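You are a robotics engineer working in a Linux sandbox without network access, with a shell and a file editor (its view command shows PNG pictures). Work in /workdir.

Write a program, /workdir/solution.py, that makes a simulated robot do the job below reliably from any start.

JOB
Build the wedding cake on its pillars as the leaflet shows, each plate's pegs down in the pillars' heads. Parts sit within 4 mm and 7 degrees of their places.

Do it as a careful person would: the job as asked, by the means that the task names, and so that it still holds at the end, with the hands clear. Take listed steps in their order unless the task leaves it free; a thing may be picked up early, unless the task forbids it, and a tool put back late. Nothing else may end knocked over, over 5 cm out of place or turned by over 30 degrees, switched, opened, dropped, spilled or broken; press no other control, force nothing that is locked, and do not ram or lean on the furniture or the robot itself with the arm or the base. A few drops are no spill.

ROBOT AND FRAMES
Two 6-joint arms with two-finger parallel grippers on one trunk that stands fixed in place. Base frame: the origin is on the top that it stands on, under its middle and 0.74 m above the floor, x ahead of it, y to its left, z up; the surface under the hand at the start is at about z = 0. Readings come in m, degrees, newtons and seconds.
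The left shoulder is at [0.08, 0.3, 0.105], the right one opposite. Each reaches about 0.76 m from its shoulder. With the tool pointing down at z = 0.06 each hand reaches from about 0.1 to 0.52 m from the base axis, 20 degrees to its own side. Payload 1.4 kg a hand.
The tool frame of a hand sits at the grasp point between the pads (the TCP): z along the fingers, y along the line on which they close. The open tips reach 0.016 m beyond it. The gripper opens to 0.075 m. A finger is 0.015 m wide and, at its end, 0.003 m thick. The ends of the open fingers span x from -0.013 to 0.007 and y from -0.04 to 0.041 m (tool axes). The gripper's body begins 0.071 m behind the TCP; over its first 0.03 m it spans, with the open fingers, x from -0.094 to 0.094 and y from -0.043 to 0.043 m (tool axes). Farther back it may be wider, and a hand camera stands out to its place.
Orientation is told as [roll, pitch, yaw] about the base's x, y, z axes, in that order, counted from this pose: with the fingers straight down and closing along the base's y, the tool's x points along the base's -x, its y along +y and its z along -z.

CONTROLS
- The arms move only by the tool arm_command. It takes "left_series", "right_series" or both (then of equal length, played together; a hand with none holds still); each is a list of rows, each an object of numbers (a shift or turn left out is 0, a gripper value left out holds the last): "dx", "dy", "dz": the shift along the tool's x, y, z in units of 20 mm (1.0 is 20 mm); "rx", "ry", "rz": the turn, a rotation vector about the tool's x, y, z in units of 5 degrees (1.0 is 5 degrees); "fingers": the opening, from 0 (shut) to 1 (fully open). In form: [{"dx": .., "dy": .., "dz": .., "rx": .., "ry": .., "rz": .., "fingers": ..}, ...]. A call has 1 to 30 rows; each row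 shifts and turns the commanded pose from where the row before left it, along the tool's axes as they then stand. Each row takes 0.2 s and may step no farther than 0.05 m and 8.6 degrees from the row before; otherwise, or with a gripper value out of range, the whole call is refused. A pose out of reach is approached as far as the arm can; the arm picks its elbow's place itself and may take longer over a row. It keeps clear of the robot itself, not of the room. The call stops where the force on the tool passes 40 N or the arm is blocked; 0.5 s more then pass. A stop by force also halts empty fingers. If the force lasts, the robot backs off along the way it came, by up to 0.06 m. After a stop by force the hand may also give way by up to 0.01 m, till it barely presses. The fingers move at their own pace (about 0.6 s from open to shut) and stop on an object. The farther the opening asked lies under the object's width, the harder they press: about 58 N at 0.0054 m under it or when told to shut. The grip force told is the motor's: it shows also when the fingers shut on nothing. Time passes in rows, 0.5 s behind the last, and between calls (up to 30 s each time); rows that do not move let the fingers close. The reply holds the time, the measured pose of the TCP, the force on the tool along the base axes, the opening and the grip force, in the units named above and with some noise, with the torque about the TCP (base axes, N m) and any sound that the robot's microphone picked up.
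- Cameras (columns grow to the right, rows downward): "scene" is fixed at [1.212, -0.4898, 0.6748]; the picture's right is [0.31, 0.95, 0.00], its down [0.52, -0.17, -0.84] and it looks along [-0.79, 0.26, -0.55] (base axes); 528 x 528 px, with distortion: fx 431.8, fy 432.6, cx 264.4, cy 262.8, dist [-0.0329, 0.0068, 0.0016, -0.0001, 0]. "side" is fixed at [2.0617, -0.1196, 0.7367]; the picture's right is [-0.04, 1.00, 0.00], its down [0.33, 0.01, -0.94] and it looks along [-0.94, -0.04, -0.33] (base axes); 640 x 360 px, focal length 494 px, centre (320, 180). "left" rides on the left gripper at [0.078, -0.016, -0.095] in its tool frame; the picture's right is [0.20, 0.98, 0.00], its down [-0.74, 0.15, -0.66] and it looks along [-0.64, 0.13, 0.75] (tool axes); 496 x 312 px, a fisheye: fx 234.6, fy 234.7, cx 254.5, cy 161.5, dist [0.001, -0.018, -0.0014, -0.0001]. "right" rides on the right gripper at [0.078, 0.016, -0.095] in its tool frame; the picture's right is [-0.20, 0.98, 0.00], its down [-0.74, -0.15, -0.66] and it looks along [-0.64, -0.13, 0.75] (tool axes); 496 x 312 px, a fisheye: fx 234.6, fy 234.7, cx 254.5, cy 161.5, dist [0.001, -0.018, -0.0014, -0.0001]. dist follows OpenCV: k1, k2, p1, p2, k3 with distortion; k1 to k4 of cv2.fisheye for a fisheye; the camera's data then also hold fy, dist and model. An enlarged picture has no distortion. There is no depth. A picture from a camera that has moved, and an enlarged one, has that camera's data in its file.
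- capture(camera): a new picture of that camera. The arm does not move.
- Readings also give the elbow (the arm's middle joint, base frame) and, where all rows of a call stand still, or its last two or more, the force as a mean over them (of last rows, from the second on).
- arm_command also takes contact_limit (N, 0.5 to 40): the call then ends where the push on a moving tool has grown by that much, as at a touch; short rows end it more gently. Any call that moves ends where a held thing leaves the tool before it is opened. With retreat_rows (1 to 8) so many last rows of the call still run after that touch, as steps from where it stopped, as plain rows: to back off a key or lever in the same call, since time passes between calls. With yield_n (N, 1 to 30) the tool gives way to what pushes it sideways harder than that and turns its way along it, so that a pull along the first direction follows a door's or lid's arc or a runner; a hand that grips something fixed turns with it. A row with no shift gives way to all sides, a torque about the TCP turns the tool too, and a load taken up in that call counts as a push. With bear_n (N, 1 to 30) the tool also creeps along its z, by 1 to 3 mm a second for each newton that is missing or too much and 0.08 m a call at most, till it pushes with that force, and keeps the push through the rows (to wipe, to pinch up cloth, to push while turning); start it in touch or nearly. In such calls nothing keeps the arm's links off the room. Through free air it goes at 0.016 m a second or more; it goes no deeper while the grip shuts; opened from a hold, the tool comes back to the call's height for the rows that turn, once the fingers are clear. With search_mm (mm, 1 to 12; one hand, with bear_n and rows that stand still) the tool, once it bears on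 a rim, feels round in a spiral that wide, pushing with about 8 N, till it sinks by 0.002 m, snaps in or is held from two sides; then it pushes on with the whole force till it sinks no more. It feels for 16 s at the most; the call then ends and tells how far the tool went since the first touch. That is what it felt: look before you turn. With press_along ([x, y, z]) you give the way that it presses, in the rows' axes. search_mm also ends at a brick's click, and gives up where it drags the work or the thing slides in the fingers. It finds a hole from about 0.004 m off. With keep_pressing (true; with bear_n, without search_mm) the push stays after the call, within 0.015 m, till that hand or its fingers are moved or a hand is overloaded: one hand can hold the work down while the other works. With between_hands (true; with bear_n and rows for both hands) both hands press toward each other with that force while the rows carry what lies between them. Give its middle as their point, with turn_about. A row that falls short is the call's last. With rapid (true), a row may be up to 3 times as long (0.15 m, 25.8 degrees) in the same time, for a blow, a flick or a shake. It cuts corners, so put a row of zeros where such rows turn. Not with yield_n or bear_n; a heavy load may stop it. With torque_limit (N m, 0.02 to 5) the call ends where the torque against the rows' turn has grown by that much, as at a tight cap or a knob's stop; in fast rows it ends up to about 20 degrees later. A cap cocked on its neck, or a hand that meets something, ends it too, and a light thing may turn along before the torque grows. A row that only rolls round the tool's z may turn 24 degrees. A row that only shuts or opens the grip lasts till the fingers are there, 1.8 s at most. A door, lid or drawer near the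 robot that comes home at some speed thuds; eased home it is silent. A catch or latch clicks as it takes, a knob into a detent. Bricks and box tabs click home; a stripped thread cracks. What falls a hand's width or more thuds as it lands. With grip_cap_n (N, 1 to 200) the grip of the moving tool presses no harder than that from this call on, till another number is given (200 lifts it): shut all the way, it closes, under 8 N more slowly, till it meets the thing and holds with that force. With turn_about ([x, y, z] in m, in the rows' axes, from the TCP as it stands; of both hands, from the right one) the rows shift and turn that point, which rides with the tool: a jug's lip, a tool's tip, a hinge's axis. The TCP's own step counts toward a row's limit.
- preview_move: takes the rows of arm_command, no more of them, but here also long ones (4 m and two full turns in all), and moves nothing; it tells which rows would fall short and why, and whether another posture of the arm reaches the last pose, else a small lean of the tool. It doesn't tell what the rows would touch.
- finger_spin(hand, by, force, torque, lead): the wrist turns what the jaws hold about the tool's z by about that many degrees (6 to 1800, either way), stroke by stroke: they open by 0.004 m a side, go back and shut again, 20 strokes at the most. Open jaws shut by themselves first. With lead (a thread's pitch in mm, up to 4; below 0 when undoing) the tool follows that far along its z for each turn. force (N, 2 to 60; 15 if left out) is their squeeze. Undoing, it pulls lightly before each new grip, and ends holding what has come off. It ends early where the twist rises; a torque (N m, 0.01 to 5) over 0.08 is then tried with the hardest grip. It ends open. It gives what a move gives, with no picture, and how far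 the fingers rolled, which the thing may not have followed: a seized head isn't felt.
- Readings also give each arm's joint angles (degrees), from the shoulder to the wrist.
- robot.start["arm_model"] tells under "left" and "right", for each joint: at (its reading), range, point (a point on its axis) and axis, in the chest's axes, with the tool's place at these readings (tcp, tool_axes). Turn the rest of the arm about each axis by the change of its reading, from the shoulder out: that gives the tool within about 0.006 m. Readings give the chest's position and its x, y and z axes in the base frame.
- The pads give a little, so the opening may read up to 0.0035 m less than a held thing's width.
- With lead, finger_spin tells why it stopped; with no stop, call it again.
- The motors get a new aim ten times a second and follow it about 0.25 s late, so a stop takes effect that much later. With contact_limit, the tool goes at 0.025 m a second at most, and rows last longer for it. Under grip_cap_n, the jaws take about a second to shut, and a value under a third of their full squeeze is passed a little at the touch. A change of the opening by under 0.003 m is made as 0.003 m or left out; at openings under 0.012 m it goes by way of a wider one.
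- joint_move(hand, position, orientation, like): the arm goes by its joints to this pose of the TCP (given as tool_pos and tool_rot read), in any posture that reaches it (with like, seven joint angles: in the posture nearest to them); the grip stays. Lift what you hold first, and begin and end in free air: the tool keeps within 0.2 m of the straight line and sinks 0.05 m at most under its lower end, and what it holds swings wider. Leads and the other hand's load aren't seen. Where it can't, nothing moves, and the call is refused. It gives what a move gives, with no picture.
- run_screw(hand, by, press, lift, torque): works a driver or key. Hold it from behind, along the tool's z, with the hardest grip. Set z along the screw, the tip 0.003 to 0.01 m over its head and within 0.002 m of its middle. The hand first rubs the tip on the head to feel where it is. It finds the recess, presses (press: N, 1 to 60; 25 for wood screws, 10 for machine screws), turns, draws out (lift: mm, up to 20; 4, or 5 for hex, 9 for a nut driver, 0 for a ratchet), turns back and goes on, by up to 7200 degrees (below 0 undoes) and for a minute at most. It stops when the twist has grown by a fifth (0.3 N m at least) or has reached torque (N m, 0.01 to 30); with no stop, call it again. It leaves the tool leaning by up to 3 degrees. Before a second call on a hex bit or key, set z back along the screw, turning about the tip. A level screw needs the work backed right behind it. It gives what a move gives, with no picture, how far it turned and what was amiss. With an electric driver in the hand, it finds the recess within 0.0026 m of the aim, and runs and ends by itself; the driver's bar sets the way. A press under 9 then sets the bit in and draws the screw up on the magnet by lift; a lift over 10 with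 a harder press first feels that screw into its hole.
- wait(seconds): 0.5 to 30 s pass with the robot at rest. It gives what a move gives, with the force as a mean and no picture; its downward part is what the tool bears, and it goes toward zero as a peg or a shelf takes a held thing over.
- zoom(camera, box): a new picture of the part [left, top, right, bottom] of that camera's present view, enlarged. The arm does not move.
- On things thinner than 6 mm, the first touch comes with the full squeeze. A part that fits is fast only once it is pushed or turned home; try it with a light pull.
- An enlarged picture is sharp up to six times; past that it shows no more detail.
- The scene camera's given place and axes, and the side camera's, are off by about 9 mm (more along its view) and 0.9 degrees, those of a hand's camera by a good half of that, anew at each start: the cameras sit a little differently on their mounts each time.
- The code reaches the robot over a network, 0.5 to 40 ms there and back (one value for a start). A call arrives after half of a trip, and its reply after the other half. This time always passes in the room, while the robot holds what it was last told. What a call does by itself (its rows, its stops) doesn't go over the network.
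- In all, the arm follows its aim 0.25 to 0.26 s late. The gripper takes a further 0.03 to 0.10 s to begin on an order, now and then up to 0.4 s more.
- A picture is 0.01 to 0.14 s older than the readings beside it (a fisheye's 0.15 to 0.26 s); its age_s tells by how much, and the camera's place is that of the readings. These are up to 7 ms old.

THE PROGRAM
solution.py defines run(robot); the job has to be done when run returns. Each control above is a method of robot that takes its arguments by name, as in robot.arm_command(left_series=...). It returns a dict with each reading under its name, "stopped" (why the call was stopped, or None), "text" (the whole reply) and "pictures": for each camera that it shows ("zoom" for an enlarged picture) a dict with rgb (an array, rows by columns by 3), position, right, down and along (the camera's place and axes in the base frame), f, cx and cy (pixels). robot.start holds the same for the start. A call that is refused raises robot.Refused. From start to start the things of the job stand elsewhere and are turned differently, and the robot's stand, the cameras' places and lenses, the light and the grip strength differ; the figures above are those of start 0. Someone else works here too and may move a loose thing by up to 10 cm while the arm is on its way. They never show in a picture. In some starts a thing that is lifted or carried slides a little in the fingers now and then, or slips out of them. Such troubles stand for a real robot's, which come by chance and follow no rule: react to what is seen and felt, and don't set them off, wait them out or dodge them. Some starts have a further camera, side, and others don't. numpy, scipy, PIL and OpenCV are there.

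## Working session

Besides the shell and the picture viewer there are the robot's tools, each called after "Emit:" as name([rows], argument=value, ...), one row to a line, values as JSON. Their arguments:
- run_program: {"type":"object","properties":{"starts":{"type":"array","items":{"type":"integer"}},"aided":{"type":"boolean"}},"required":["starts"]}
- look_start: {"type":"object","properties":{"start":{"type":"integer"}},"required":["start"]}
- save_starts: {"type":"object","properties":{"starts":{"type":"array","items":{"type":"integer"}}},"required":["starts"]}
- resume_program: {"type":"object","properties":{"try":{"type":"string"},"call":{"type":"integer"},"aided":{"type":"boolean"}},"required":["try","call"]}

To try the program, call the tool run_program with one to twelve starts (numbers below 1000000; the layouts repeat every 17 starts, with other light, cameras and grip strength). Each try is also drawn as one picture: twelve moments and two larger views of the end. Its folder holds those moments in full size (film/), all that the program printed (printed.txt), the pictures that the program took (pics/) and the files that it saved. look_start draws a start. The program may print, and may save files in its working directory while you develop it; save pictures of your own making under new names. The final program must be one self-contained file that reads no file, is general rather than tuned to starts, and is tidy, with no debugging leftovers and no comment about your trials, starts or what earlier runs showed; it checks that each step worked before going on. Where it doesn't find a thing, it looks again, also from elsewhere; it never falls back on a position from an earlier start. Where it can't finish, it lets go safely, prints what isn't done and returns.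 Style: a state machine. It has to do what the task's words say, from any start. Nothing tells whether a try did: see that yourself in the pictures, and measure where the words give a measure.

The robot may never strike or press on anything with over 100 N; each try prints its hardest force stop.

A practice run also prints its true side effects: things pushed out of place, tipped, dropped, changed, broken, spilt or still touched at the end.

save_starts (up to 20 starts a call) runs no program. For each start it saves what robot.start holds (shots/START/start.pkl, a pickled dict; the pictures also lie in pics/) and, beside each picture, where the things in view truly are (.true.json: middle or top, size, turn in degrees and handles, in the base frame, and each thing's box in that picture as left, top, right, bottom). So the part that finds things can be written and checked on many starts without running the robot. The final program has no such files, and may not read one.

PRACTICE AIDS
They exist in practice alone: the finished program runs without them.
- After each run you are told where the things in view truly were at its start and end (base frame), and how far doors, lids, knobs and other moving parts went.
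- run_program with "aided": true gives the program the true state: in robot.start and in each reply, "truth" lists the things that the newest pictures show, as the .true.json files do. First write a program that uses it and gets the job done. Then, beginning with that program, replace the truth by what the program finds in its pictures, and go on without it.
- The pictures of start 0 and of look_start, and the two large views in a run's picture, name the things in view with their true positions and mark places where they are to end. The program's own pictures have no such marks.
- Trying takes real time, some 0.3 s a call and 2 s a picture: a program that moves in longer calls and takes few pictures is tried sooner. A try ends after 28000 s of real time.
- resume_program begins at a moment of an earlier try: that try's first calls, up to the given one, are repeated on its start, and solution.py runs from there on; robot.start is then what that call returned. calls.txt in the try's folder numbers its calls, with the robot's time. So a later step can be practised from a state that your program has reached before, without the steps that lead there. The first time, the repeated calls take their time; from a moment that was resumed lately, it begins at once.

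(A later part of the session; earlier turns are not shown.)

View /workdir/runs/012_start13/film.png

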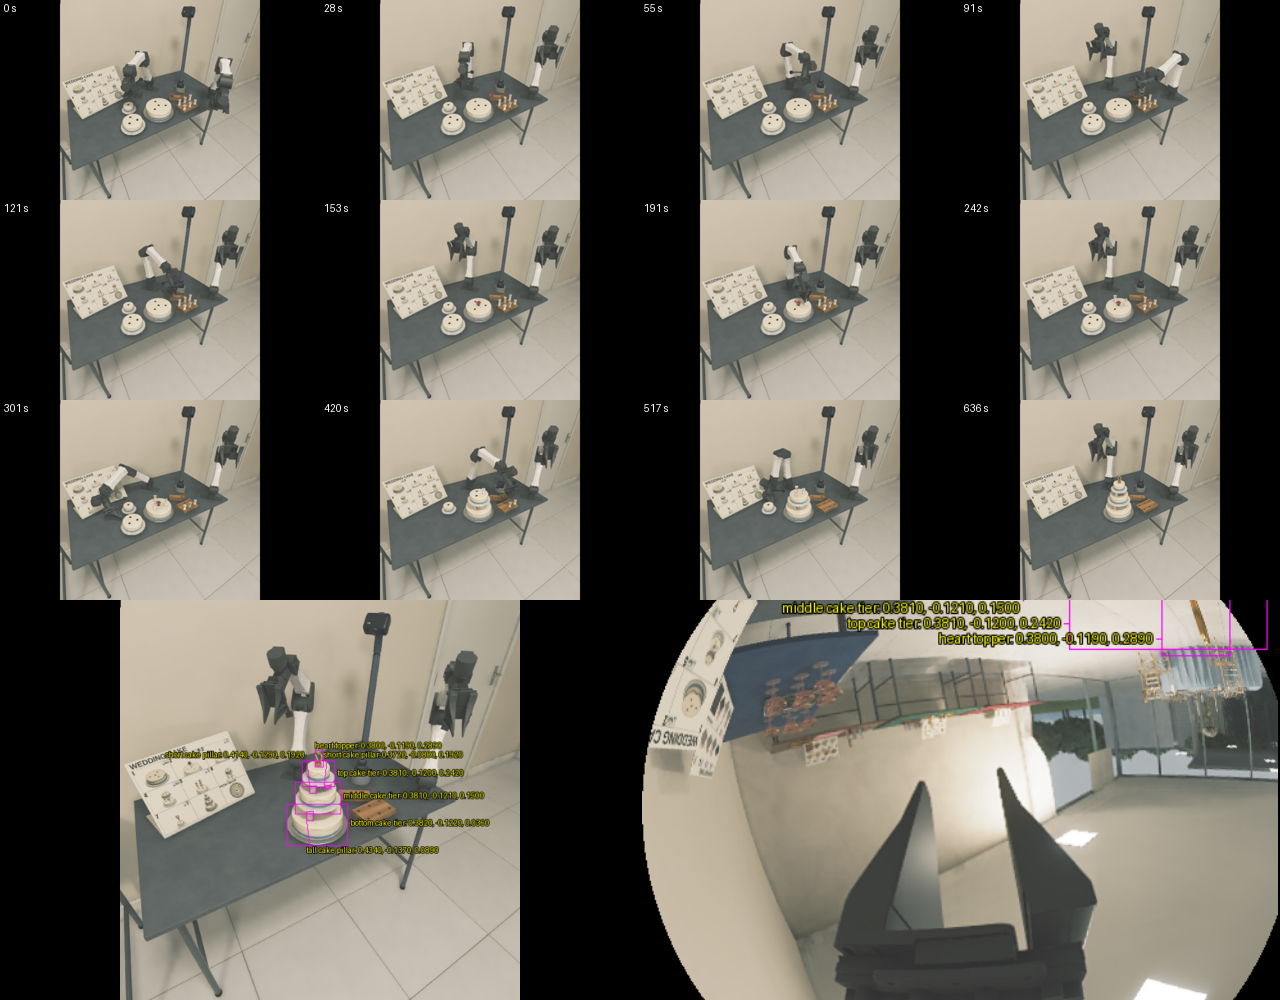

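```bash
cd /workdir/runs/012_start13 && wc -l log.txt && grep -v "play\|route" log.txt | grep -v "survey_" | cut -c1-210 | head -150
```

```text
725 log.txt
== begin 0 t 0.0 cpu 0
   001_begin_bottom_tier_scene s=0.88 n=482 [ 398.7 -132.9   -5.8] yaw 14.5 lean 1.12  TRUE [ 16. -11.  -6.] yaw 134.0 tilt 0 
   002_begin_middle_tier_scene s=0.97 n=369 [ 599.9 -265.6    0.1] yaw 19.6 lean 1.25  TRUE [19. -8. -0.] yaw 139.0 tilt 0 
   003_begin_top_tier_scene s=0.96 n=227 [ 446.2 -370.    -2.4] yaw 28.0 lean 1.25  TRUE [ 20. -10.  -2.] yaw 136.0 tilt 0 
== survey 0 t 7.0 cpu 3
== calibrate 0 t 7.0 cpu 18
   016_calibrate_bottom_tier_right s=0.72 n=432 [ 402.6 -124.2   -4.3] yaw 14.5 lean 2.51 d [17.9  4.4 -4.3] [ 0.24 -2.5  -0.01] TRUE [19. -2. -4.] yaw 134.0 tilt 0 
   017_calibrate_bottom_tier_right s=0.74 n=454 [ 383.4 -114.8    2.2] yaw 14.0 lean 0.63 d [-1.3 13.7  2.2] [ 0.52  0.34 -0.48] TRUE [2. 7. 2.] yaw 134.0 tilt 0 
   018_calibrate_bottom_tier_right s=0.74 n=424 [ 384.3 -131.6    4.1] yaw 14.6 lean 0.41 d [-0.3 -3.1  4.1] [-0.37 -0.17  0.13] TRUE [ 2. -9.  4.] yaw 134.0 tilt 0 
    fingers 019_calibrate_fingers 0.88 [  5.4  -3.4  -2.4   4.3  -0.4 -17.2]
   020_calibrate_bottom_tier_right s=0.80 n=376 [ 384.8 -127.6    1.3] yaw 14.2 lean 0.62 d [0.1 0.9 1.3] [ 0.61  0.11 -0.32] TRUE [ 3. -6.  1.] yaw 134.0 tilt 0 
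    fingers 021_calibrate_fingers 0.81 [  4.    2.2  -4.2   2.5  -0.9 -17.5]
   022_calibrate_bottom_tier_right s=0.74 n=382 [ 385.3 -128.6    1.4] yaw 14.5 lean 0.43 d [ 0.6 -0.1  1.4] [-0.26  0.35  0.07] TRUE [ 4. -6.  1.] yaw 134.0 tilt 0 
    fingers 023_calibrate_fingers 0.79 [  4.   -0.7  -3.8   3.7  -1.  -17.5]
   024_calibrate_bottom_tier_right s=0.89 n=438 [ 384.8 -127.8    0.1] yaw 14.6 lean 0.29 d [0.1 0.7 0.1] [ 0.29 -0.01  0.14] TRUE [ 3. -6.  0.] yaw 134.0 tilt 0 
   025_calibrate_bottom_tier_right s=0.80 n=327 [ 385.8 -127.4    0.4] yaw 14.1 lean 0.41 d [1.1 1.1 0.4] [ 0.31 -0.27 -0.32] TRUE [ 4. -6.  0.] yaw 134.0 tilt 0 
   026_calibrate_bottom_tier_right s=0.81 n=432 [ 385.3 -129.3   -0.9] yaw 14.1 lean 0.23 d [ 0.6 -0.8 -0.9] [ 0.2   0.11 -0.33] TRUE [ 3. -7. -1.] yaw 134.0 tilt 0 
   027_calibrate_bottom_tier_scene s=0.85 n=482 [ 384.2 -128.6   -0.4] yaw 14.5 lean 0.10 d [-0.5 -0.1 -0.4] [-0.05  0.08  0.  ] TRUE [ 2. -7. -0.] yaw 134.0 tilt 0 
== survey 0 t 68.1 cpu 22
== calibrate 0 t 68.1 cpu 23
   034_calibrate_bottom_tier_left s=0.78 n=457 [ 381.1 -117.2  -11.1] yaw 18.0 lean 7.02 d [ -3.5  11.3 -11.1] [-2.48  6.57  3.59] TRUE [  3.   7. -11.] yaw 134.0 tilt 0 
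   035_calibrate_bottom_tier_left s=0.79 n=455 [ 372.3 -136.8   -1.2] yaw 13.1 lean 1.56 d [-12.4  -8.3  -1.2] [ 1.27  0.9  -1.34] TRUE [ -9. -16.  -1.] yaw 134.0 tilt 0 
   036_calibrate_bottom_tier_left s=0.74 n=349 [ 383.9 -127.4   -0.1] yaw 14.8 lean 0.27 d [-0.7  1.1 -0.1] [-0.26  0.06  0.31] TRUE [ 2. -5. -0.] yaw 134.0 tilt 0 
   037_calibrate_bottom_tier_left s=0.80 n=207 [ 387.  -118.     4.4] yaw 14.5 lean 0.43 d [ 2.3 10.5  4.4] [ 0.31 -0.29  0.  ] TRUE [5. 4. 4.] yaw 134.0 tilt 0 
    fingers 038_calibrate_fingers 0.93 [ -1.6   4.3   1.   -6.1  -3.7 -13.6]
   039_calibrate_bottom_tier_left s=0.73 n=392 [ 385.3 -130.7    2.1] yaw 14.8 lean 0.16 d [ 0.7 -2.2  2.1] [-0.12  0.1   0.36] TRUE [ 3. -9.  2.] yaw 134.0 tilt 0 
    fingers 040_calibrate_fingers 0.74 [ -2.5   3.2   0.2  -5.7  -3.7 -13.5]
   041_calibrate_bottom_tier_left s=0.79 n=457 [ 382.6 -129.1    0.1] yaw 14.1 lean 0.29 d [-2.1 -0.6  0.1] [-0.    0.29 -0.41] TRUE [ 1. -7.  0.] yaw 134.0 tilt 0 
    fingers 042_calibrate_fingers 0.95 [ -2.8   1.2   0.8  -5.3  -3.8 -13.4]
   043_calibrate_bottom_tier_left s=0.84 n=463 [ 385.5 -128.1    1.5] yaw 14.4 lean 0.27 d [0.8 0.4 1.5] [-0.15  0.23 -0.11] TRUE [ 4. -6.  1.] yaw 134.0 tilt 0 
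   044_calibrate_bottom_tier_left s=0.83 n=431 [ 384.8 -129.5    1.1] yaw 14.2 lean 0.64 d [ 0.2 -1.   1.1] [-0.29  0.57 -0.25] TRUE [ 3. -7.  1.] yaw 134.0 tilt 0 
   045_calibrate_bottom_tier_scene s=0.86 n=482 [ 384.2 -128.6   -0.5] yaw 14.5 lean 0.10 d [-0.5 -0.1 -0.5] [-0.05  0.08 -0.  ] TRUE [ 2. -7. -0.] yaw 134.0 tilt 0 
== survey 0 t 107.0 cpu 29
== choose 0 t 107.0 cpu 30
== pick 0 t 107.0 cpu 30
   052_pick_trimmings_block_right s=0.72 n=275 [171.9 -10.5  -0. ] yaw 102.6 lean 1.17 d [ 1.   2.6 -0. ] [ 1.05 -0.51  0.05] TRUE [ 3. -5. 19.] yaw 102.0 tilt 0 
   053_pick_rose_posy_right s=0.88 n=64 [178.7 -55.3 102.6] yaw 102.7 lean 0.66 d [-2.3 -0.3  1.7] [-1.63  0.56 -0.  ] TRUE [ 2. -6.  1.] yaw -77.0 tilt 0 inhand [15.6  1.8 24.2]
== seat 0 t 125.2 cpu 31
   054_seat_bottom_tier_right s=0.84 n=348 [ 384.6 -129.     0. ] yaw 14.3 lean 0.03 d [-0.1 -0.5  0. ] [-0.02  0.01 -0.2 ] TRUE [ 3. -7.  0.] yaw 134.0 tilt 0 
   055_seat_rose_posy_right s=0.88 n=64 [ 384.3 -129.   118.7] yaw 74.6 lean 0.49 d [ 0.1 -0.4 -0.3] [ 0.12 -0.39 -0.  ] TRUE [ 3. -6. -1.] yaw -105.0 tilt 1 inhand [15.9  1.4 24.4]
   056_seat_bottom_tier_right s=0.83 n=337 [ 384.2 -128.3    0. ] yaw 14.4 lean 0.11 d [-0.4  0.8  0. ] [-0.08  0.03  0.08] TRUE [ 2. -6.  0.] yaw 134.0 tilt 0 
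   057_seat_rose_posy_right s=0.89 n=64 [ 385.2 -128.6  100.2] yaw 74.7 lean 0.27 d [-0.   0.1  0.3] [0.04 0.08 0.  ] TRUE [ 3. -6. -0.] yaw -105.0 tilt 1 inhand [15.7  1.6 24.2]
   058_seat_bottom_tier_right s=0.85 n=339 [ 384.4 -128.6   -0.2] yaw 14.2 lean 0.09 d [ 0.2 -0.4 -0.2] [ 0.06  0.04 -0.11] TRUE [ 2. -7. -0.] yaw 134.0 tilt 0 
   059_seat_rose_posy_right s=0.89 n=64 [ 384.3 -128.1   98.9] yaw 74.8 lean 0.16 d [ 0.1  0.3 -0.4] [ 0.01 -0.09 -0.  ] TRUE [ 3. -6. -1.] yaw -105.0 tilt 0 inhand [15.6  1.7 24.7]
== check 0 t 149.4 cpu 31
   060_check_bottom_tier_right s=0.80 n=342 [ 384.5 -129.4   -0.3] yaw 14.2 lean 0.08 d [ 0.1 -0.8 -0.1] [-0.02 -0.01 -0.02] TRUE [ 3. -7. -0.] yaw 134.0 tilt 0 
   061_check_rose_posy_right s=1.00 n=26 [ 384.4 -129.5   71. ] yaw 74.8 lean 0.21 d [-0.2 -0.2 -0.6] [ 0.02  0.14 -0.  ] TRUE [ 3. -6. -1.] yaw -105.0 tilt 0 
== survey 1 t 150.1 cpu 32
== choose 1 t 153.0 cpu 33
== pick 1 t 153.0 cpu 33
   068_pick_pillar_block_right s=0.70 n=969 [264.8  86.3   1.5] yaw 140.0 lean 0.36 d [1.6 0.5 1.5] [ 0.36  0.06 -0.18] TRUE [ 2. -6. 20.] yaw 140.0 tilt 0 
   069_pick_tall_pillar_right s=0.51 n=123 [200.  105.6 102.2] yaw 139.9 lean 1.74 d [ 1.2  3.4 -2.4] [-2.05  0.66  0.01] TRUE [ 3. -2. -1.] yaw -41.0 tilt 1 inhand [22.5  0.5 45.2]
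== seat 1 t 175.8 cpu 35
   070_seat_bottom_tier_right s=0.82 n=309 [ 384.1 -128.8    0. ] yaw 14.3 lean 0.15 d [-0.5 -0.3  0. ] [ 0.15 -0.05 -0.12] TRUE [ 2. -7.  0.] yaw 134.0 tilt 0 
   071_seat_tall_pillar_right s=0.77 n=121 [368.3 -77.5 119.7] yaw 124.3 lean 0.74 d [-2.3 -2.3  0.9] [-0.45 -0.02  0.  ] TRUE [ 3. -5. -1.] yaw -56.0 tilt 2 inhand [24.8  1.  42.7]
   072_seat_bottom_tier_right s=0.82 n=294 [ 384.5 -128.9   -0. ] yaw 14.2 lean 0.18 d [ 0.4 -0.  -0.1] [ 0.03  0.06 -0.09] TRUE [ 3. -7. -0.] yaw 134.0 tilt 0 
   073_seat_tall_pillar_right s=0.78 n=121 [370.3 -75.8  98.3] yaw 124.5 lean 0.35 d [0.1 0.2 0.2] [-0.05 -0.03 -0.  ] TRUE [ 4. -6. -2.] yaw -56.0 tilt 3 inhand [24.5  1.1 42.6]
== check 1 t 195.9 cpu 35
   074_check_bottom_tier_right s=0.77 n=417 [ 384.4 -129.1   -0.1] yaw 14.2 lean 0.22 d [-0.1 -0.3 -0.1] [ 0.04  0.04 -0.08] TRUE [ 2. -7. -0.] yaw 134.0 tilt 0 
   075_check_tall_pillar_right s=0.75 n=146 [372.6 -74.6  71.2] yaw 124.5 lean 1.03 d [ 1.6  1.5 -0.9] [ 0.62 -0.66 -0.  ] TRUE [ 3. -6. -1.] yaw -57.0 tilt 0 
== survey 2 t 196.7 cpu 36
== choose 2 t 199.9 cpu 37
== pick 2 t 199.9 cpu 37
   082_pick_pillar_block_right s=0.68 n=841 [265.4  86.5   0.6] yaw 140.2 lean 0.26 d [1.  0.6 0.6] [ 0.26 -0.01  0.02] TRUE [ 2. -6. 20.] yaw 140.0 tilt 0 
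   083_pick_tall_pillar_right s=0.71 n=125 [290.8  24.3 102.2] yaw 140.3 lean 0.54 d [-1.2 -0.2 -0. ] [-1.15  0.01  0.  ] TRUE [ 3. -7.  0.] yaw -40.0 tilt 1 inhand [25.   1.  41.1]
== seat 2 t 219.4 cpu 38
   084_seat_bottom_tier_right s=0.80 n=437 [ 384.4 -128.8   -0.1] yaw 14.2 lean 0.11 d [-0.3 -0.2 -0.1] [-0.02  0.11 -0.23] TRUE [ 2. -7. -0.] yaw 134.0 tilt 0 
   085_seat_tall_pillar_right s=0.70 n=124 [ 346.5 -167.1  118. ] yaw 104.6 lean 0.76 d [ 0.9  0.1 -1.4] [ 0.03  0.78 -0.  ] TRUE [ 5. -6. -2.] yaw -81.0 tilt 2 inhand [25.   0.6 42.7]
   086_seat_bottom_tier_right s=0.77 n=435 [ 384.4 -128.9   -0.1] yaw 14.2 lean 0.10 d [-0.  -0.1  0. ] [-0.05 -0.05  0.05] TRUE [ 2. -7. -0.] yaw 134.0 tilt 0 
   087_seat_tall_pillar_right s=0.71 n=125 [ 344.8 -167.3   98.7] yaw 104.6 lean 0.27 d [-0.1 -0.4  0.1] [-0.15  0.09  0.  ] TRUE [ 5. -6. -1.] yaw -81.0 tilt 3 inhand [25.1  0.4 42.5]
== check 2 t 238.9 cpu 39
   088_check_bottom_tier_right s=0.74 n=575 [ 384.5 -129.    -0. ] yaw 14.2 lean 0.11 d [ 0.2 -0.1  0. ] [ 0.08  0.05 -0.06] TRUE [ 3. -7. -0.] yaw 134.0 tilt 0 
   089_check_tall_pillar_right s=0.74 n=146 [ 346.6 -167.3   71.6] yaw 104.6 lean 0.97 d [ 1.4  0.1 -0.4] [ 0.16 -1.07 -0.  ] TRUE [ 4. -6. -0.] yaw -81.0 tilt 0 
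== survey 3 t 239.7 cpu 40
== choose 3 t 242.3 cpu 41
== pick 3 t 242.3 cpu 41
   096_pick_pillar_block_right s=0.72 n=724 [264.6  86.6   0.8] yaw 140.2 lean 0.23 d [1.2 0.3 0.8] [0.2  0.12 0.2 ] TRUE [ 2. -6. 20.] yaw 140.0 tilt 0 
   097_pick_tall_pillar_right s=0.50 n=123 [246.9  67.4 100.7] yaw 140.2 lean 1.72 d [ 0.6  3.4 -2.2] [-1.96  0.66  0.01] TRUE [ 4. -2. -1.] yaw -41.0 tilt 0 inhand [22.1  0.5 45.9]
== seat 3 t 263.7 cpu 42
   098_seat_bottom_tier_right s=0.73 n=451 [ 385.  -129.5   -0.3] yaw 13.9 lean 0.12 d [ 0.4 -0.9 -0.3] [ 0.11  0.05 -0.64] TRUE [ 3. -8. -0.] yaw 134.0 tilt 0 
   099_seat_tall_pillar_right s=0.72 n=122 [ 433.7 -144.4  119.9] yaw 94.2 lean 0.63 d [-3.8 -0.9  1.2] [-0.24  0.37  0.  ] TRUE [ 5. -6. -2.] yaw -87.0 tilt 2 inhand [24.6  1.2 42.8]
   100_seat_bottom_tier_right s=0.74 n=421 [ 384.4 -128.8   -0.2] yaw 14.0 lean 0.14 d [-0.5  0.7  0.1] [-0.02  0.05  0.13] TRUE [ 2. -7. -0.] yaw 134.0 tilt 0 
   101_seat_tall_pillar_right s=0.71 n=124 [ 438.6 -144.6   99.2] yaw 94.4 lean 0.32 d [ 0.2 -0.2 -0. ] [ 0.07 -0.19 -0.  ] TRUE [ 5. -6. -2.] yaw -87.0 tilt 3 inhand [24.6  0.9 42.9]
== check 3 t 285.5 cpu 43
   102_check_bottom_tier_right s=0.68 n=507 [ 384.6 -129.2   -0.5] yaw 13.9 lean 0.18 d [ 0.2 -0.4 -0.3] [ 0.05 -0.01 -0.05] TRUE [ 3. -7. -1.] yaw 134.0 tilt 0 
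   103_check_tall_pillar_right s=0.67 n=146 [ 439.4 -144.    70.5] yaw 94.3 lean 0.93 d [ 1.8  0.6 -0.8] [-0.   -1.01 -0.  ] TRUE [ 5. -6. -1.] yaw -87.0 tilt 0 
== survey 4 t 286.2 cpu 43
== choose 4 t 289.2 cpu 44
== pinch 4 t 289.2 cpu 44
    PINCH slope 35.0 up 0.8 (np.float64(0.04), np.float64(0.13))
   110_pinch_middle_tier_right s=0.77 n=349 [ 583.2 -263.    -1.3] yaw 19.5 lean 0.43 d [-1.7 -1.4 -1.3] [-0.34  0.27 -0.12] TRUE [ 3. -6. -2.] yaw 139.0 tilt 0 
   111_pinch_middle_tier_right s=0.81 n=200 [ 613.3 -225.4  125.8] yaw 17.5 lean 2.41 d [6.8 6.1 2.4] [-1.85  0.82 -1.18] TRUE [ 4. -4. -1.] yaw 137.0 tilt 2 inhand [ 33.2 -17.6  87.5]
== hand_over 4 t 315.0 cpu 47
   112_hand_over_middle_tier_right s=0.81 n=198 [ 548.3 -149.8  161.5] yaw 15.6 lean 1.07 d [-0.1  0.3 -0. ] [-0.03  0.05  0.27] TRUE [ 5. -6.  0.] yaw 135.0 tilt 1 inhand [ 33.5 -17.6  87.7]
   113_hand_over_middle_tier_left s=0.82 n=224 [ 543.5 -150.1  160.9] yaw 15.8 lean 0.88 d [-4.7 -0.3 -0.6] [ 0.95 -0.37  0.21] TRUE [-0. -6. -1.] yaw 135.0 tilt 1 
   114_hand_over_middle_tier_left s=0.85 n=212 [ 543.9 -149.2  160.7] yaw 16.2 lean 0.98 d [ 0.4  0.7 -0.4] [-0.03  0.15  0.38] TRUE [ 0. -6. -1.] yaw 135.0 tilt 1 
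== seat 4 t 345.9 cpu 52
   115_seat_bottom_tier_left s=0.68 n=623 [ 383.4 -129.5    1.5] yaw 15.0 lean 0.47 d [-1.2 -0.9  1.5] [-0.23 -0.41  0.56] TRUE [ 1. -7.  2.] yaw 134.0 tilt 0 
   116_seat_middle_tier_left s=0.81 n=193 [ 384.3 -128.3  151.6] yaw 15.4 lean 1.05 d [-0.   0.4 -1.5] [0.98 0.66 1.11] TRUE [ 2. -7.  2.] yaw 133.0 tilt 1 inhand [-0.2 14.7 87.8]
   117_seat_bottom_tier_left s=0.68 n=578 [ 382.7 -129.7    1.2] yaw 14.2 lean 0.23 d [-0.7 -0.2 -0.3] [ 0.13  0.21 -0.8 ] TRUE [ 1. -8.  1.] yaw 134.0 tilt 0 
   118_seat_middle_tier_left s=0.84 n=193 [ 382.2 -128.7  133.9] yaw 13.9 lean 0.07 d [-0.   0.3 -0.5] [ 0.12  0.14 -1.06] TRUE [ 1. -7.  1.] yaw 133.0 tilt 1 inhand [-0.2 15.3 87.5]
== check 4 t 363.6 cpu 52
   119_check_bottom_tier_left s=0.68 n=740 [ 384.2 -128.    -0.3] yaw 15.2 lean 0.12 d [ 1.5  1.7 -1.5] [0.03 0.11 1.07] TRUE [ 2. -6. -0.] yaw 134.0 tilt 0 
   120_check_middle_tier_left s=0.90 n=200 [ 383.2 -126.   116.1] yaw 15.2 lean 0.64 d [-0.8  1.9 -0.6] [0.65 0.36 0.  ] TRUE [ 2. -6. -0.] yaw 134.0 tilt 0 
== survey 5 t 364.4 cpu 53
== choose 5 t 369.8 cpu 54
== pick 5 t 369.8 cpu 54
   126_pick_pillar_block_right s=0.71 n=576 [264.1  87.    0.6] yaw 140.6 lean 0.31 d [0.9 0.6 0.6] [0.24 0.2  0.69] TRUE [ 1. -5. 20.] yaw 140.0 tilt 0 
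   127_pick_short_pillar_right s=0.78 n=136 [328.9  71.6 102.1] yaw 140.5 lean 2.13 d [-0.4 -0.6  0.5] [-1.88 -1.31  0.01] TRUE [ 2. -6.  0.] yaw -42.0 tilt 2 inhand [22.  -0.  23.6]
== seat 5 t 390.1 cpu 55
   128_seat_middle_tier_right s=0.81 n=335 [ 382.9 -126.5  116. ] yaw 14.4 lean 0.23 d [-0.7  0.5 -0.4] [-0.66 -0.13 -0.2 ] TRUE [ 2. -6. -1.] yaw 134.0 tilt 0 
   129_seat_short_pillar_right s=0.84 n=136 [376.  -94.9 232.4] yaw 114.5 lean 0.45 d [-0.1 -0.3  0.2] [-0.13 -0.1  -0.  ] TRUE [ 3. -6. -1.] yaw -68.0 tilt 2 inhand [22.1 -0.2 23.3]
   130_seat_middle_tier_right s=0.72 n=348 [ 383.6 -127.7  116.1] yaw 14.1 lean 0.27 d [ 0.7 -1.3  0.1] [ 0.1   0.03 -0.24] TRUE [ 3. -8. -0.] yaw 134.0 tilt 0 
   131_seat_short_pillar_right s=0.88 n=136 [375.1 -93.8 209.4] yaw 114.4 lean 0.13 d [ 0.   0.1 -0.4] [ 0.08  0.01 -0.  ] TRUE [ 3. -8. -1.] yaw -68.0 tilt 1 inhand [22.3 -0.2 23.6]
== check 5 t 409.9 cpu 56
   132_check_middle_tier_right s=0.77 n=422 [ 383.6 -127.8  115.8] yaw 13.9 lean 0.33 d [ 0.  -0.  -0.2] [ 0.02  0.06 -0.24] TRUE [ 3. -8. -1.] yaw 134.0 tilt 0 
   133_check_short_pillar_right s=0.73 n=146 [375.8 -95.2 183. ] yaw 114.2 lean 0.39 d [-0.  -0.3  0.1] [-0.18  0.07  0.  ] TRUE [ 3. -7. -0.] yaw -68.0 tilt 0 
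== survey 6 t 410.6 cpu 56
== choose 6 t 413.4 cpu 57
== pick 6 t 413.4 cpu 57
   139_pick_pillar_block_right s=0.76 n=406 [265.   86.3   0.7] yaw 140.0 lean 0.25 d [1.6 0.  0.7] [0.19 0.16 0.  ] TRUE [ 2. -6. 20.] yaw 140.0 tilt 0 
   140_pick_short_pillar_right s=0.77 n=127 [282.7 108.8 100.3] yaw 139.9 lean 1.49 d [-2.2  1.   0.2] [-1.02  0.97  0.01] TRUE [ 2. -6.  1.] yaw -41.0 tilt 0 inhand [21.5  2.3 25.2]
== seat 6 t 434.6 cpu 59
   141_seat_middle_tier_right s=0.64 n=404 [ 383.9 -128.1  116.1] yaw 13.7 lean 0.22 d [ 0.2 -0.4  0.3] [-0.06 -0.1  -0.49] TRUE [ 3. -8. -0.] yaw 134.0 tilt 0 
   142_seat_short_pillar_right s=0.81 n=128 [ 360.1 -152.5  229.9] yaw 94.1 lean 0.33 d [-0.4 -0.9 -0.1] [ 0.   -0.02 -0.  ] TRUE [ 4. -8. -0.] yaw -87.0 tilt 2 inhand [22.1  1.6 24.7]
   143_seat_middle_tier_right s=0.65 n=378 [ 383.7 -127.8  116. ] yaw 13.7 lean 0.36 d [-0.2  0.3 -0.1] [-0.12  0.14 -0.  ] TRUE [ 3. -8. -0.] yaw 134.0 tilt 0 
   144_seat_short_pillar_right s=0.88 n=128 [ 359.2 -151.2  210.3] yaw 94.2 lean 0.39 d [-0.2  0.3  0. ] [-0.01  0.03  0.  ] TRUE [ 3. -7. -1.] yaw -87.0 tilt 1 inhand [22.1  1.9 24.7]
== check 6 t 457.1 cpu 60
   145_check_middle_tier_right s=0.71 n=462 [ 383.8 -127.9  115.7] yaw 14.2 lean 0.32 d [ 0.1 -0.1 -0.3] [ 0.16 -0.04  0.54] TRUE [ 3. -7. -1.] yaw 134.0 tilt 0 
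   146_check_short_pillar_right s=0.78 n=122 [ 359.3 -152.   183. ] yaw 94.8 lean 0.45 d [-0.5 -0.3  0.2] [-0.25  0.1   0.  ] TRUE [ 3. -8.  0.] yaw -87.0 tilt 0 
== survey 7 t 457.8 cpu 60
== choose 7 t 460.2 cpu 62
== pick 7 t 460.2 cpu 62
   152_pick_pillar_block_right s=0.78 n=274 [263.7  86.5   0.4] yaw 139.9 lean 0.21 d [0.2 0.4 0.4] [ 0.2   0.07 -0.15] TRUE [ 1. -6. 19.] yaw 140.0 tilt 0 
   153_pick_short_pillar_right s=0.71 n=132 [235.1 147.  103.8] yaw 140.1 lean 1.23 d [-0.4 -0.9  0.5] [-0.91 -1.07  0.  ] TRUE [ 0. -7.  2.] yaw -40.0 tilt 1 inhand [20.9  0.9 22.6]
== seat 7 t 479.9 cpu 62
   154_seat_middle_tier_right s=0.69 n=396 [ 383.1 -126.8  115.9] yaw 14.2 lean 0.34 d [-0.7  1.   0.2] [ 0.1  -0.02  0.09] TRUE [ 2. -6. -1.] yaw 134.0 tilt 0 
   155_seat_short_pillar_right s=0.83 n=133 [ 416.1 -137.3  229.7] yaw 74.1 lean 0.34 d [-1.1 -0.3 -0. ] [-0.06  0.14  0.  ] TRUE [ 3. -6. -0.] yaw -106.0 tilt 1 inhand [21.7  1.  21.9]
   156_seat_middle_tier_right s=0.70 n=381 [ 382.8 -126.3  116. ] yaw 14.3 lean 0.34 d [-0.3  0.5  0.1] [-0.05  0.02  0.16] TRUE [ 2. -5. -0.] yaw 134.0 tilt 0 
   157_seat_short_pillar_right s=0.85 n=115 [ 415.9 -136.2  210.3] yaw 73.9 lean 0.67 d [-0.4 -0.1  0.3] [-0.22  0.42  0.  ] TRUE [ 2. -5. -1.] yaw -106.0 tilt 1 inhand [21.8  1.1 21.4]
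== check 7 t 500.4 cpu 63
   158_check_middle_tier_right s=0.65 n=495 [ 383.8 -127.7  115.6] yaw 14.1 lean 0.31 d [ 1.  -1.3 -0.4] [ 0.06 -0.08 -0.25] TRUE [ 3. -7. -1.] yaw 134.0 tilt 0 
   159_check_short_pillar_right s=0.74 n=119 [ 418.8 -136.3  181.6] yaw 73.6 lean 0.94 d [ 2.1  0.9 -0.8] [-0.11 -1.17 -0.  ] TRUE [ 6. -7. -1.] yaw -106.0 tilt 0 
== survey 8 t 501.1 cpu 64
== choose 8 t 503.7 cpu 65
== pinch 8 t 503.7 cpu 65
    PINCH slope 30.0 up 0.9 (np.float64(0.0), np.float64(0.17))
   165_pinch_top_tier_right s=0.98 n=177 [ 430.7 -367.3    0.1] yaw 28.0 lean 0.51 d [-0.2 -1.1  0.1] [-0.25  0.45 -0.  ] TRUE [ 5. -7.  0.] yaw 136.0 tilt 0 
   166_pinch_top_tier_right s=0.63 n=156 [ 438.9 -367.5  167.5] yaw 19.4 lean 1.23 d [8.  0.5 4.2] [ 0.   -0.11 -8.42] TRUE [ 8. -8.  1.] yaw 135.0 tilt 1 inhand [-24.1 -14.5  60.9]
== hand_over 8 t 528.3 cpu 67
```

```bash
cd /workdir/runs/012_start13 && grep -v "play\|route" log.txt | grep -v "survey_" | cut -c1-210 | tail -n +150; ls -la --time-style=full-iso 001* 100* 190* film.png | cut -c30-; grep survey_ log.txt | tail -8 | cut -c1-200; tail -5 calls.txt | cut -c1-200; du -sh .
```

```text
== hand_over 8 t 528.3 cpu 67
   167_hand_over_top_tier_right s=0.87 n=157 [ 451.  -150.5  265.1] yaw 60.1 lean 1.19 d [ 0.2  0.9 -0.2] [-0.31  0.27  0.48] TRUE [ 5. -6.  1.] yaw 178.0 tilt 1 inhand [-23.  -14.7  59. ]
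   168_hand_over_top_tier_left s=0.80 n=211 [ 446.9 -151.3  265.1] yaw 58.9 lean 1.36 d [-4.2 -0.8 -0.3] [ 0.99 -0.4  -1.25] TRUE [ 0. -7.  1.] yaw 178.0 tilt 1 
   169_hand_over_top_tier_left s=0.86 n=205 [ 446.7 -151.4  264.1] yaw 57.8 lean 1.45 d [-0.1 -0.1 -1. ] [ 0.09  0.03 -1.06] TRUE [ 0. -7.  0.] yaw 178.0 tilt 1 
== seat 8 t 561.3 cpu 70
   170_seat_middle_tier_left s=0.65 n=571 [ 382.5 -128.9  116.8] yaw 14.3 lean 0.79 d [-1.3 -1.3  1.2] [-0.24  0.55  0.13] TRUE [ 2. -8.  0.] yaw 134.0 tilt 0 
   171_seat_top_tier_left s=0.75 n=162 [ 384.2 -127.3  247.5] yaw 133.5 lean 1.03 d [ 0.1  0.6 -0.4] [ 0.16  0.8  -0.63] TRUE [ 4. -8.  2.] yaw -106.0 tilt 0 inhand [-0.1 14.  60.1]
   172_seat_middle_tier_left s=0.65 n=505 [ 384.1 -127.2  117.3] yaw 14.6 lean 0.70 d [1.6 1.8 0.5] [ 0.03 -0.09  0.31] TRUE [ 3. -6.  1.] yaw 134.0 tilt 0 
   173_seat_top_tier_left s=0.75 n=161 [ 383.2 -128.2  228.4] yaw 135.5 lean 0.96 d [-0.8  0.2 -0.1] [-0.09  0.19  1.23] TRUE [ 5. -7.  1.] yaw -105.0 tilt 0 inhand [ 0.1 14.1 59.3]
   174_seat_middle_tier_left s=0.64 n=523 [ 383.1 -128.1  116.8] yaw 14.5 lean 0.74 d [-1.  -0.9 -0.5] [-0.03  0.04 -0.18] TRUE [ 3. -7.  0.] yaw 134.0 tilt 0 
   175_seat_top_tier_left s=0.76 n=162 [ 385.9 -127.5  228.6] yaw 133.2 lean 0.69 d [ 1.3 -0.2 -0.2] [ 0.19 -0.18 -1.33] TRUE [ 4. -9.  2.] yaw -106.0 tilt 0 inhand [-0.2 14.3 60.5]
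== check 8 t 586.1 cpu 71
   176_check_middle_tier_left s=0.64 n=597 [ 382.9 -128.8  116.7] yaw 15.0 lean 0.38 d [-0.2 -0.6 -0.1] [ 0.18 -0.38  0.59] TRUE [ 2. -8.  0.] yaw 134.0 tilt 0 
   177_check_top_tier_left s=0.80 n=168 [ 385.3 -128.4  212.1] yaw 135.0 lean 0.59 d [ 1.8  0.6 -0.6] [ 0.19  0.14 -0.  ] TRUE [ 5. -9.  1.] yaw -105.0 tilt 0 
== survey 9 t 586.8 cpu 72
== choose 9 t 592.9 cpu 74
== pick 9 t 592.9 cpu 74
   182_pick_trimmings_block_right s=0.77 n=253 [170.2  -8.9   0.2] yaw 102.4 lean 0.51 d [-0.6  4.2  0.2] [ 0.51  0.06 -0.05] TRUE [ 1. -3. 19.] yaw 102.0 tilt 0 
   183_pick_heart_topper_right s=0.78 n=127 [157.9  32.  103.3] yaw 102.8 lean 1.60 d [-2.3 -2.2  1. ] [-1.71  0.06  0.63] TRUE [ 1. -7.  2.] yaw 102.0 tilt 1 inhand [10.7  1.7 14.2]
== seat 9 t 611.2 cpu 75
   184_seat_top_tier_right s=0.64 n=198 [ 383.7 -125.9  211.1] yaw 134.9 lean 0.27 d [-0.6  2.8 -1.1] [-0.36 -0.23  0.  ] TRUE [ 3. -6.  0.] yaw -105.0 tilt 0 
   185_seat_heart_topper_right s=0.75 n=128 [ 385.7 -129.2  321.2] yaw 43.1 lean 1.14 d [ 0.2 -0.   0. ] [ 0.82 -0.87 -1.63] TRUE [ 4. -6. -0.] yaw 44.0 tilt 1 inhand [10.6  1.6 14.2]
   186_seat_top_tier_right s=0.79 n=219 [ 383.6 -125.9  210.9] yaw 134.9 lean 0.35 d [-0.   0.  -0.1] [-0.1   0.05  0.  ] TRUE [ 3. -6. -0.] yaw -105.0 tilt 0 
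   187_seat_heart_topper_right s=0.75 n=128 [ 384.1 -125.7  300.1] yaw 45.3 lean 0.65 d [ 0.  -0.1 -0.3] [-0.15  0.18  0.32] TRUE [ 3. -6. -0.] yaw 46.0 tilt 0 inhand [10.8  1.5 14.4]
== check 9 t 632.4 cpu 75
   188_check_top_tier_right s=0.67 n=292 [ 384.4 -127.5  210.4] yaw 135.7 lean 0.54 d [ 0.7 -1.6 -0.5] [-0.32 -0.04  0.81] TRUE [ 4. -7. -1.] yaw -105.0 tilt 0 
   189_check_heart_topper_right s=0.84 n=136 [ 383.9 -126.9  272.5] yaw 45.5 lean 0.65 d [-0.7  0.   0.1] [ 0.27  0.34 -0.21] TRUE [ 4. -8. -0.] yaw 46.0 tilt 0 
== survey 10 t 633.1 cpu 76
== choose 10 t 635.4 cpu 76
== inspect 10 t 635.4 cpu 76
83 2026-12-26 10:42:58.478940046 +0000 001_begin_bottom_tier_scene.jpg
12 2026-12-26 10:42:58.482134623 +0000 001_begin_bottom_tier_scene.pkl
59 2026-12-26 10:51:03.019321036 +0000 100_seat_bottom_tier_right.jpg
97 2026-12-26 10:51:03.020408318 +0000 100_seat_bottom_tier_right.pkl
09 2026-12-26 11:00:10.441712788 +0000 190_survey_bottom_tier_scene.jpg
75 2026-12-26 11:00:10.442768757 +0000 190_survey_bottom_tier_scene.pkl
02 1970-01-01 00:00:00.000000000 +0000 film.png
   178_survey_bottom_tier_scene s=0.58 n=730 [ 382.9 -129.3   -0.7] yaw 14.7 lean 0.88 d [-1.7 -0.6 -0.7] [-0.77  0.43 -0.13] TRUE [ 1. -7. -1.] yaw 134.0 tilt 0 
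   179_survey_pillar_block_scene s=0.90 n=192 [254.   85.9  -7.5] yaw 140.2 lean 0.29 d [-9.3 -0.1 -7.5] [ 0.27 -0.11  0.  ]  
   180_survey_trimmings_block_scene s=0.70 n=255 [169.3 -13.2  -1.1] yaw 102.5 lean 0.21 d [-1.5 -0.2 -1.1] [-0.04 -0.2   0.  ]  
   181_survey_leaflet_scene s=0.96 n=178 [ 391.7 -650.7    2. ] yaw 151.4 lean 0.19 d [2.2 2.  2. ] [0.11 0.15 0.  ]  
   190_survey_bottom_tier_scene s=0.59 n=727 [ 382.4 -129.4   -1. ] yaw 14.6 lean 0.92 d [-1.3 -0.3 -1. ] [-0.8   0.47 -0.08] TRUE [ 1. -7. -1.] yaw 134.0 tilt 0 
   191_survey_pillar_block_scene s=0.90 n=192 [254.   85.9  -7.5] yaw 140.2 lean 0.29 d [-9.3 -0.1 -7.5] [ 0.27 -0.11  0.  ]  
   192_survey_trimmings_block_scene s=0.59 n=123 [169.4 -13.1  -0.5] yaw 102.6 lean 0.29 d [-0.8 -4.1 -0.8] [-0.22 -0.07  0.15]  
   193_survey_leaflet_scene s=0.96 n=178 [ 391.7 -650.7    2. ] yaw 151.4 lean 0.19 d [2.2 2.  2. ] [ 0.11  0.15 -0.  ]  
614 635.4 s arm_command
615 635.5 s zoom
616 636.1 s zoom
617 636.2 s zoom
618 636.3 s zoom
221M	.
```

```bash
cd /workdir/runs/012_start13 && awk '/== pinch 4/,/== survey 5/' log.txt | grep "play\|==" | cut -c1-230
```

```text
== pinch 4 t 289.2 cpu 44
      play13 17 right t 295.4 p [ 556.3 -365.2  108.3] read-cmd [-1.5 -0.6 -1.6] [-0.2   0.07 -0.2 ] F [-5.5, 4.4, 0.5] T [-0.09, -0.03, 0.01] w 0.0169 0.2 
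      play8  right t 297.6 p [ 558.4 -364.5   50.6] read-cmd [-1.1 -0.7 -1. ] [-0.21  0.25 -0.39] F [-0.3, -0.6, 0.6] T [-0.04, 0.05, 0.01] w 0.0169 0.1 
      play1  right t 298.3 p [ 557.6 -364.1   49.5] read-cmd [-1.5 -0.1 -1.5] [ 0.33  0.12 -0.2 ] F [1.4, -0.3, -0.4] T [-0.03, 0.0, -0.02] w 0.0169 0.0 
      play1  right t 299.0 p [ 557.6 -363.9   48.7] read-cmd [-1.7  0.7 -2.7] [ 0.41  0.16 -0.12] F [-4.4, 3.6, -0.3] T [0.04, -0.03, -0.01] w 0.0169 0.1 
      play1  right t 299.8 p [ 558.2 -364.6   50.5] read-cmd [-1.3  0.7 -2. ] [ 0.46  0.   -0.03] F [-1.8, 1.5, -1.9] T [0.0, -0.07, -0.02] w 0.0169 0.1 
      play1  right t 300.5 p [ 558.2 -364.8   50.4] read-cmd [-1.3  0.5 -2.1] [ 0.46  0.   -0.03] F [-1.8, 2.2, -0.4] T [-0.01, 0.0, -0.02] w 0.0169 0.0 
      play4  right t 302.1 p [ 555.5 -366.5   25.4] read-cmd [-2.1  0.4 -1.4] [ 0.57 -0.02  0.08] F [2.0, -0.4, 1.2] T [0.01, 0.06, -0.04] w 0.0169 0.0 
      play1  right t 302.9 p [ 555.9 -365.6   22.9] read-cmd [-2.3  0.9 -3.1] [ 0.43 -0.01 -0.15] F [-4.5, 2.6, -1.4] T [-0.09, 0.0, 0.0] w 0.0169 0.0 
      play1  right t 303.7 p [ 557.3 -365.8   20.1] read-cmd [-2.4 -0.4 -1.7] [ 0.25 -0.08 -0.34] F [-5.4, 4.1, 0.8] T [-0.03, -0.02, -0.04] w 0.0169 0.1 
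      play1  right t 304.4 p [ 557.7 -364.9   19. ] read-cmd [-1.9 -0.7 -1.4] [ 0.12 -0.13 -0.48] F [-3.6, 1.7, 0.4] T [-0.02, 0.0, -0.02] w 0.0169 0.0 
      play2  right t 305.4 p [ 564.4 -354.3   19.3] read-cmd [-1.5 -0.5 -0.8] [ 0.39 -0.13 -0.04] F [-5.8, 1.9, 0.5] T [0.03, -0.02, 0.01] w 0.0169 0.0 
      play1  right t 306.1 p [ 564.4 -354.    18.8] read-cmd [-1.2 -0.  -0.7] [ 0.68  0.04 -0.14] F [7.4, -4.5, -0.2] T [-0.02, 0.07, 0.03] w 0.0173 0.1 
      play1  right t 306.8 p [ 567.9 -348.    18.1] read-cmd [-1.8 -0.1 -1.3] [ 0.91  0.07 -0.01] F [-2.9, 0.8, 0.6] T [0.03, -0.02, 0.04] w 0.0169 0.0 
      play1  right t 307.6 p [ 568.7 -347.6   18.9] read-cmd [-1.5  0.1 -0.9] [ 0.81 -0.11 -0.21] F [7.3, -6.0, -0.1] T [0.06, -0.04, 0.05] w 0.0173 0.2 
      play3 0 right t 308.9 p [ 570.9 -342.3   31.4] read-cmd [ 0.3  5.6 11.6] [ 3.9  -2.14  1.16] F [3.6, -3.1, 4.3] T [0.38, -0.31, -0.01] w 0.0079 57.8 
      play24  right t 314.3 p [ 590.9 -316.4  143.4] read-cmd [-0.  -1.7 -5.2] [ 0.04 -0.05 -0.92] F [-4.4, 1.2, -2.3] T [-0.31, 0.03, -0.07] w 0.0043 57.7 
      play1  right t 315.0 p [ 590.6 -316.2  143.3] read-cmd [-0.3 -1.5 -5.3] [ 0.04 -0.05 -0.82] F [-0.8, 0.1, -2.4] T [-0.27, 0.08, -0.09] w 0.0043 58.2 
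== hand_over 4 t 315.0 cpu 47
      play6  right t 320.6 p [ 522.2 -240.5  176.2] read-cmd [-0.7 -0.3 -7.5] [-0.32  0.98  0.27] F [5.4, -2.3, -4.8] T [-0.29, 0.09, 0.03] w 0.0043 58.2 
      play1  right t 321.3 p [ 522.1 -240.4  176.1] read-cmd [-0.8 -0.2 -7.6] [-0.32  0.98  0.27] F [3.2, -1.0, -3.6] T [-0.28, 0.08, 0.01] w 0.0043 57.8 
      play19 24 left t 326.3 p [511.3 -11.5 175.1] read-cmd [ 1.1  0.4 -0.2] [0.11 0.04 0.27] F [-5.6, 2.5, 1.2] T [0.03, -0.03, 0.04] w 0.0238 0.0 
      play1  left t 327.0 p [510.7 -11.7 175.6] read-cmd [1.7 0.7 0. ] [0.19 0.18 0.24] F [-2.3, 0.8, 0.8] T [0.02, 0.02, 0.01] w 0.0238 0.0 
      play1  left t 327.8 p [510.5 -11.7 175.6] read-cmd [2.1 0.9 0.3] [0.25 0.28 0.22] F [1.3, 0.0, 0.5] T [0.0, 0.02, 0.01] w 0.0238 0.0 
      play1  left t 328.5 p [510.2 -11.7 175.1] read-cmd [ 1.8  0.9 -0.2] [0.23 0.38 0.22] F [2.0, 0.1, 0.5] T [-0.01, 0.01, 0.06] w 0.0238 0.1 
      play4  left t 330.0 p [510.8 -42.6 178. ] read-cmd [-0.6  0.8  1.1] [ 0.02 -0.13 -0.25] F [-2.6, 1.9, -0.3] T [-0.06, -0.05, -0.02] w 0.0238 0.1 
      play1  left t 330.7 p [513.2 -42.6 176.5] read-cmd [-0.3  0.7  1. ] [-0.24  0.01 -0.18] F [-3.1, 0.7, 0.7] T [0.02, 0.0, 0.0] w 0.0238 0.0 
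      play1  left t 331.4 p [513.2 -42.6 176.5] read-cmd [-0.3  0.7  1. ] [-0.24  0.01 -0.18] F [-3.4, 1.9, 0.5] T [0.03, 0.02, -0.06] w 0.0238 0.0 
      play2  left t 332.5 p [517.7 -54.4 175.9] read-cmd [0.5 1.5 0.9] [-0.16 -0.14 -0.18] F [-4.0, 2.0, 0.6] T [0.0, 0.02, -0.04] w 0.0238 0.1 
      play1  left t 333.3 p [517.3 -55.6 176. ] read-cmd [0.9 1.1 0.9] [-0.21 -0.27 -0.17] F [-2.7, 1.8, 0.8] T [-0.03, 0.0, -0.07] w 0.0238 0.1 
      play2  left t 334.2 p [519.4 -64.7 176.8] read-cmd [0.6 1.2 1.9] [-0.24 -0.53 -0.26] F [-3.9, 1.5, 0.6] T [-0.02, -0.05, -0.04] w 0.0238 0.0 
      play1  left t 334.9 p [519.5 -65.3 174.5] read-cmd [0.5 0.7 0.6] [ 0.11 -0.11  0.11] F [1.1, -0.7, -0.2] T [0.0, -0.05, -0.03] w 0.0238 0.0 
      play1  left t 335.7 p [520.8 -64.8 176.1] read-cmd [1.6 0.8 0.9] [-0.11 -0.09  0.12] F [4.2, -2.2, -1.7] T [-0.02, -0.04, -0.06] w 0.0238 0.1 
      play1  left t 336.4 p [519.5 -65.3 174.6] read-cmd [ 1.5  0.3 -0.4] [-0.08  0.34  0.17] F [4.2, -1.1, -0.6] T [0.01, 0.04, -0.01] w 0.0238 0.1 
      play6 0 left t 338.4 p [519.4 -64.9 175.2] read-cmd [1.3 0.7 0.2] [ 0.02 -0.05  0.17] F [0.5, -0.3, 1.0] T [-0.15, 0.0, 0.04] w 0.0047 57.9 
      play3 24 right t 340.1 p [ 521.6 -240.4  178.1] read-cmd [-1.4 -0.1 -5.6] [0.13 0.75 0.18] F [-1.1, -0.4, -3.5] T [-0.07, -0.01, 0.03] w 0.0245 1.8 
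      play5  right t 341.6 p [ 492.7 -279.5  178.6] read-cmd [-0.2  0.5 -2.9] [0.36 0.19 0.  ] F [1.7, 0.6, -0.1] T [0.01, 0.08, -0.07] w 0.0245 0.1 
      play18  right t 345.9 p [ 343.5 -308.3  406.5] read-cmd [ 0.1 -1.4 -0.9] [ 0.43  0.3  -0.09] F [0.7, -1.2, -3.3] T [0.04, -0.09, 0.03] w 0.0245 0.1 
== seat 4 t 345.9 cpu 52
      play9  left t 348.3 p [364.  -42.8 168.9] read-cmd [  1.5   0.4 -12. ] [1.69 2.36 0.09] F [4.7, -0.3, -2.5] T [0.32, 0.18, -0.02] w 0.0047 57.8 
      play2  left t 349.3 p [362.3 -42.8 168.8] read-cmd [ 1.1  1.  -9.8] [1.88 2.26 0.29] F [0.3, 1.3, 0.0] T [0.32, 0.11, -0.02] w 0.0047 58.4 
      play1  left t 350.0 p [362.6 -44.1 165.6] read-cmd [  1.2   0.2 -10.9] [1.77 2.44 0.05] F [-2.5, 1.8, 0.1] T [0.32, 0.14, -0.03] w 0.0047 57.9 
      play1  left t 350.8 p [362.7 -43.9 166.9] read-cmd [  1.4  -0.3 -10.4] [ 1.6   2.21 -0.04] F [-0.9, 0.8, -0.1] T [0.29, 0.09, -0.01] w 0.0047 57.8 
      play1  left t 351.5 p [362.3 -43.3 166.6] read-cmd [  1.2  -0.2 -10.3] [ 1.54  2.2  -0.06] F [4.0, -1.6, -0.6] T [0.3, 0.11, -0.03] w 0.0047 58.1 
      play1  left t 352.2 p [362.3 -43.3 166.5] read-cmd [  1.2  -0.2 -10.4] [ 1.54  2.2  -0.06] F [2.6, -0.9, 0.4] T [0.3, 0.08, -0.02] w 0.0047 57.5 
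      play3  left t 353.7 p [360.7 -43.6 147.3] read-cmd [  0.3   0.3 -10.4] [ 1.64  2.39 -0.07] F [-3.8, 1.3, 0.5] T [0.35, 0.16, 0.03] w 0.0047 58.1 
      play1  left t 354.5 p [360.8 -43.6 147.4] read-cmd [  0.4   0.3 -10.3] [ 1.64  2.39 -0.07] F [-1.7, 0.4, 0.2] T [0.31, 0.12, 0.03] w 0.0047 57.9 
      play1  left t 355.6 p [360.4 -45.1 142.9] read-cmd [ 0.2 -0.2 -8.9] [1.57 2.2  0.1 ] F [3.8, -0.9, 0.2] T [0.35, 0.23, -0.05] w 0.0047 57.8 
      play1  left t 356.3 p [361.  -44.2 140.7] read-cmd [ 0.8  0.  -9.8] [1.53 2.07 0.21] F [0.8, 0.8, 0.4] T [0.32, 0.13, 0.01] w 0.0047 58.0 
      play1  left t 357.1 p [359.6 -44.5 137.1] read-cmd [-0.1  0.1 -9.7] [1.6  2.21 0.35] F [0.8, 0.1, 0.5] T [0.29, 0.13, -0.01] w 0.0047 58.2 
      play1  left t 357.8 p [360.4 -44.9 136.9] read-cmd [ 0.1 -0.4 -9.9] [1.58 2.18 0.16] F [-5.3, 2.4, 1.2] T [0.36, 0.11, 0.04] w 0.0047 58.3 
      play1  left t 358.6 p [361.1 -44.3 132.9] read-cmd [ 0.7 -0.  -9.6] [1.58 2.2  0.02] F [4.6, -2.2, -1.2] T [0.24, 0.06, 0.04] w 0.0047 57.9 
      play1  left t 359.3 p [360.9 -44.6 132.5] read-cmd [ 1.1 -0.2 -9.8] [ 1.58  2.21 -0.09] F [-1.8, 0.9, 0.9] T [0.3, 0.06, -0.02] w 0.0047 58.3 
      play1  left t 360.0 p [360.2 -44.2 131.9] read-cmd [  0.9  -0.  -10.4] [ 1.66  2.34 -0.2 ] F [1.5, -1.4, -0.5] T [0.27, 0.1, -0.01] w 0.0047 58.0 
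      play1  left t 360.8 p [360.1 -44.4 132.1] read-cmd [  0.7  -0.  -10.9] [ 1.65  2.23 -0.  ] F [1.8, 0.0, -0.7] T [0.35, 0.1, 0.0] w 0.0047 58.2 
      play3 24 left t 362.1 p [360.2 -44.6 140. ] read-cmd [ 0.8 -0.1 -3.3] [0.59 0.48 0.05] F [-0.6, 0.4, -0.2] T [0.06, 0.03, -0.03] w 0.0238 1.2 
      play5  left t 363.6 p [348.2   3.1 139.7] read-cmd [ 1.1 -0.8 -0.8] [ 0.3  -0.12  0.09] F [2.1, -1.0, -1.0] T [0.05, 0.07, 0.08] w 0.0238 0.2 
== check 4 t 363.6 cpu 52
      play1  left t 364.4 p [348.3   3.1 139.7] read-cmd [ 1.2 -0.8 -0.8] [ 0.3  -0.12  0.09] F [1.6, -1.5, -1.0] T [0.01, 0.0, 0.03] w 0.0238 0.1 
== survey 5 t 364.4 cpu 53
```

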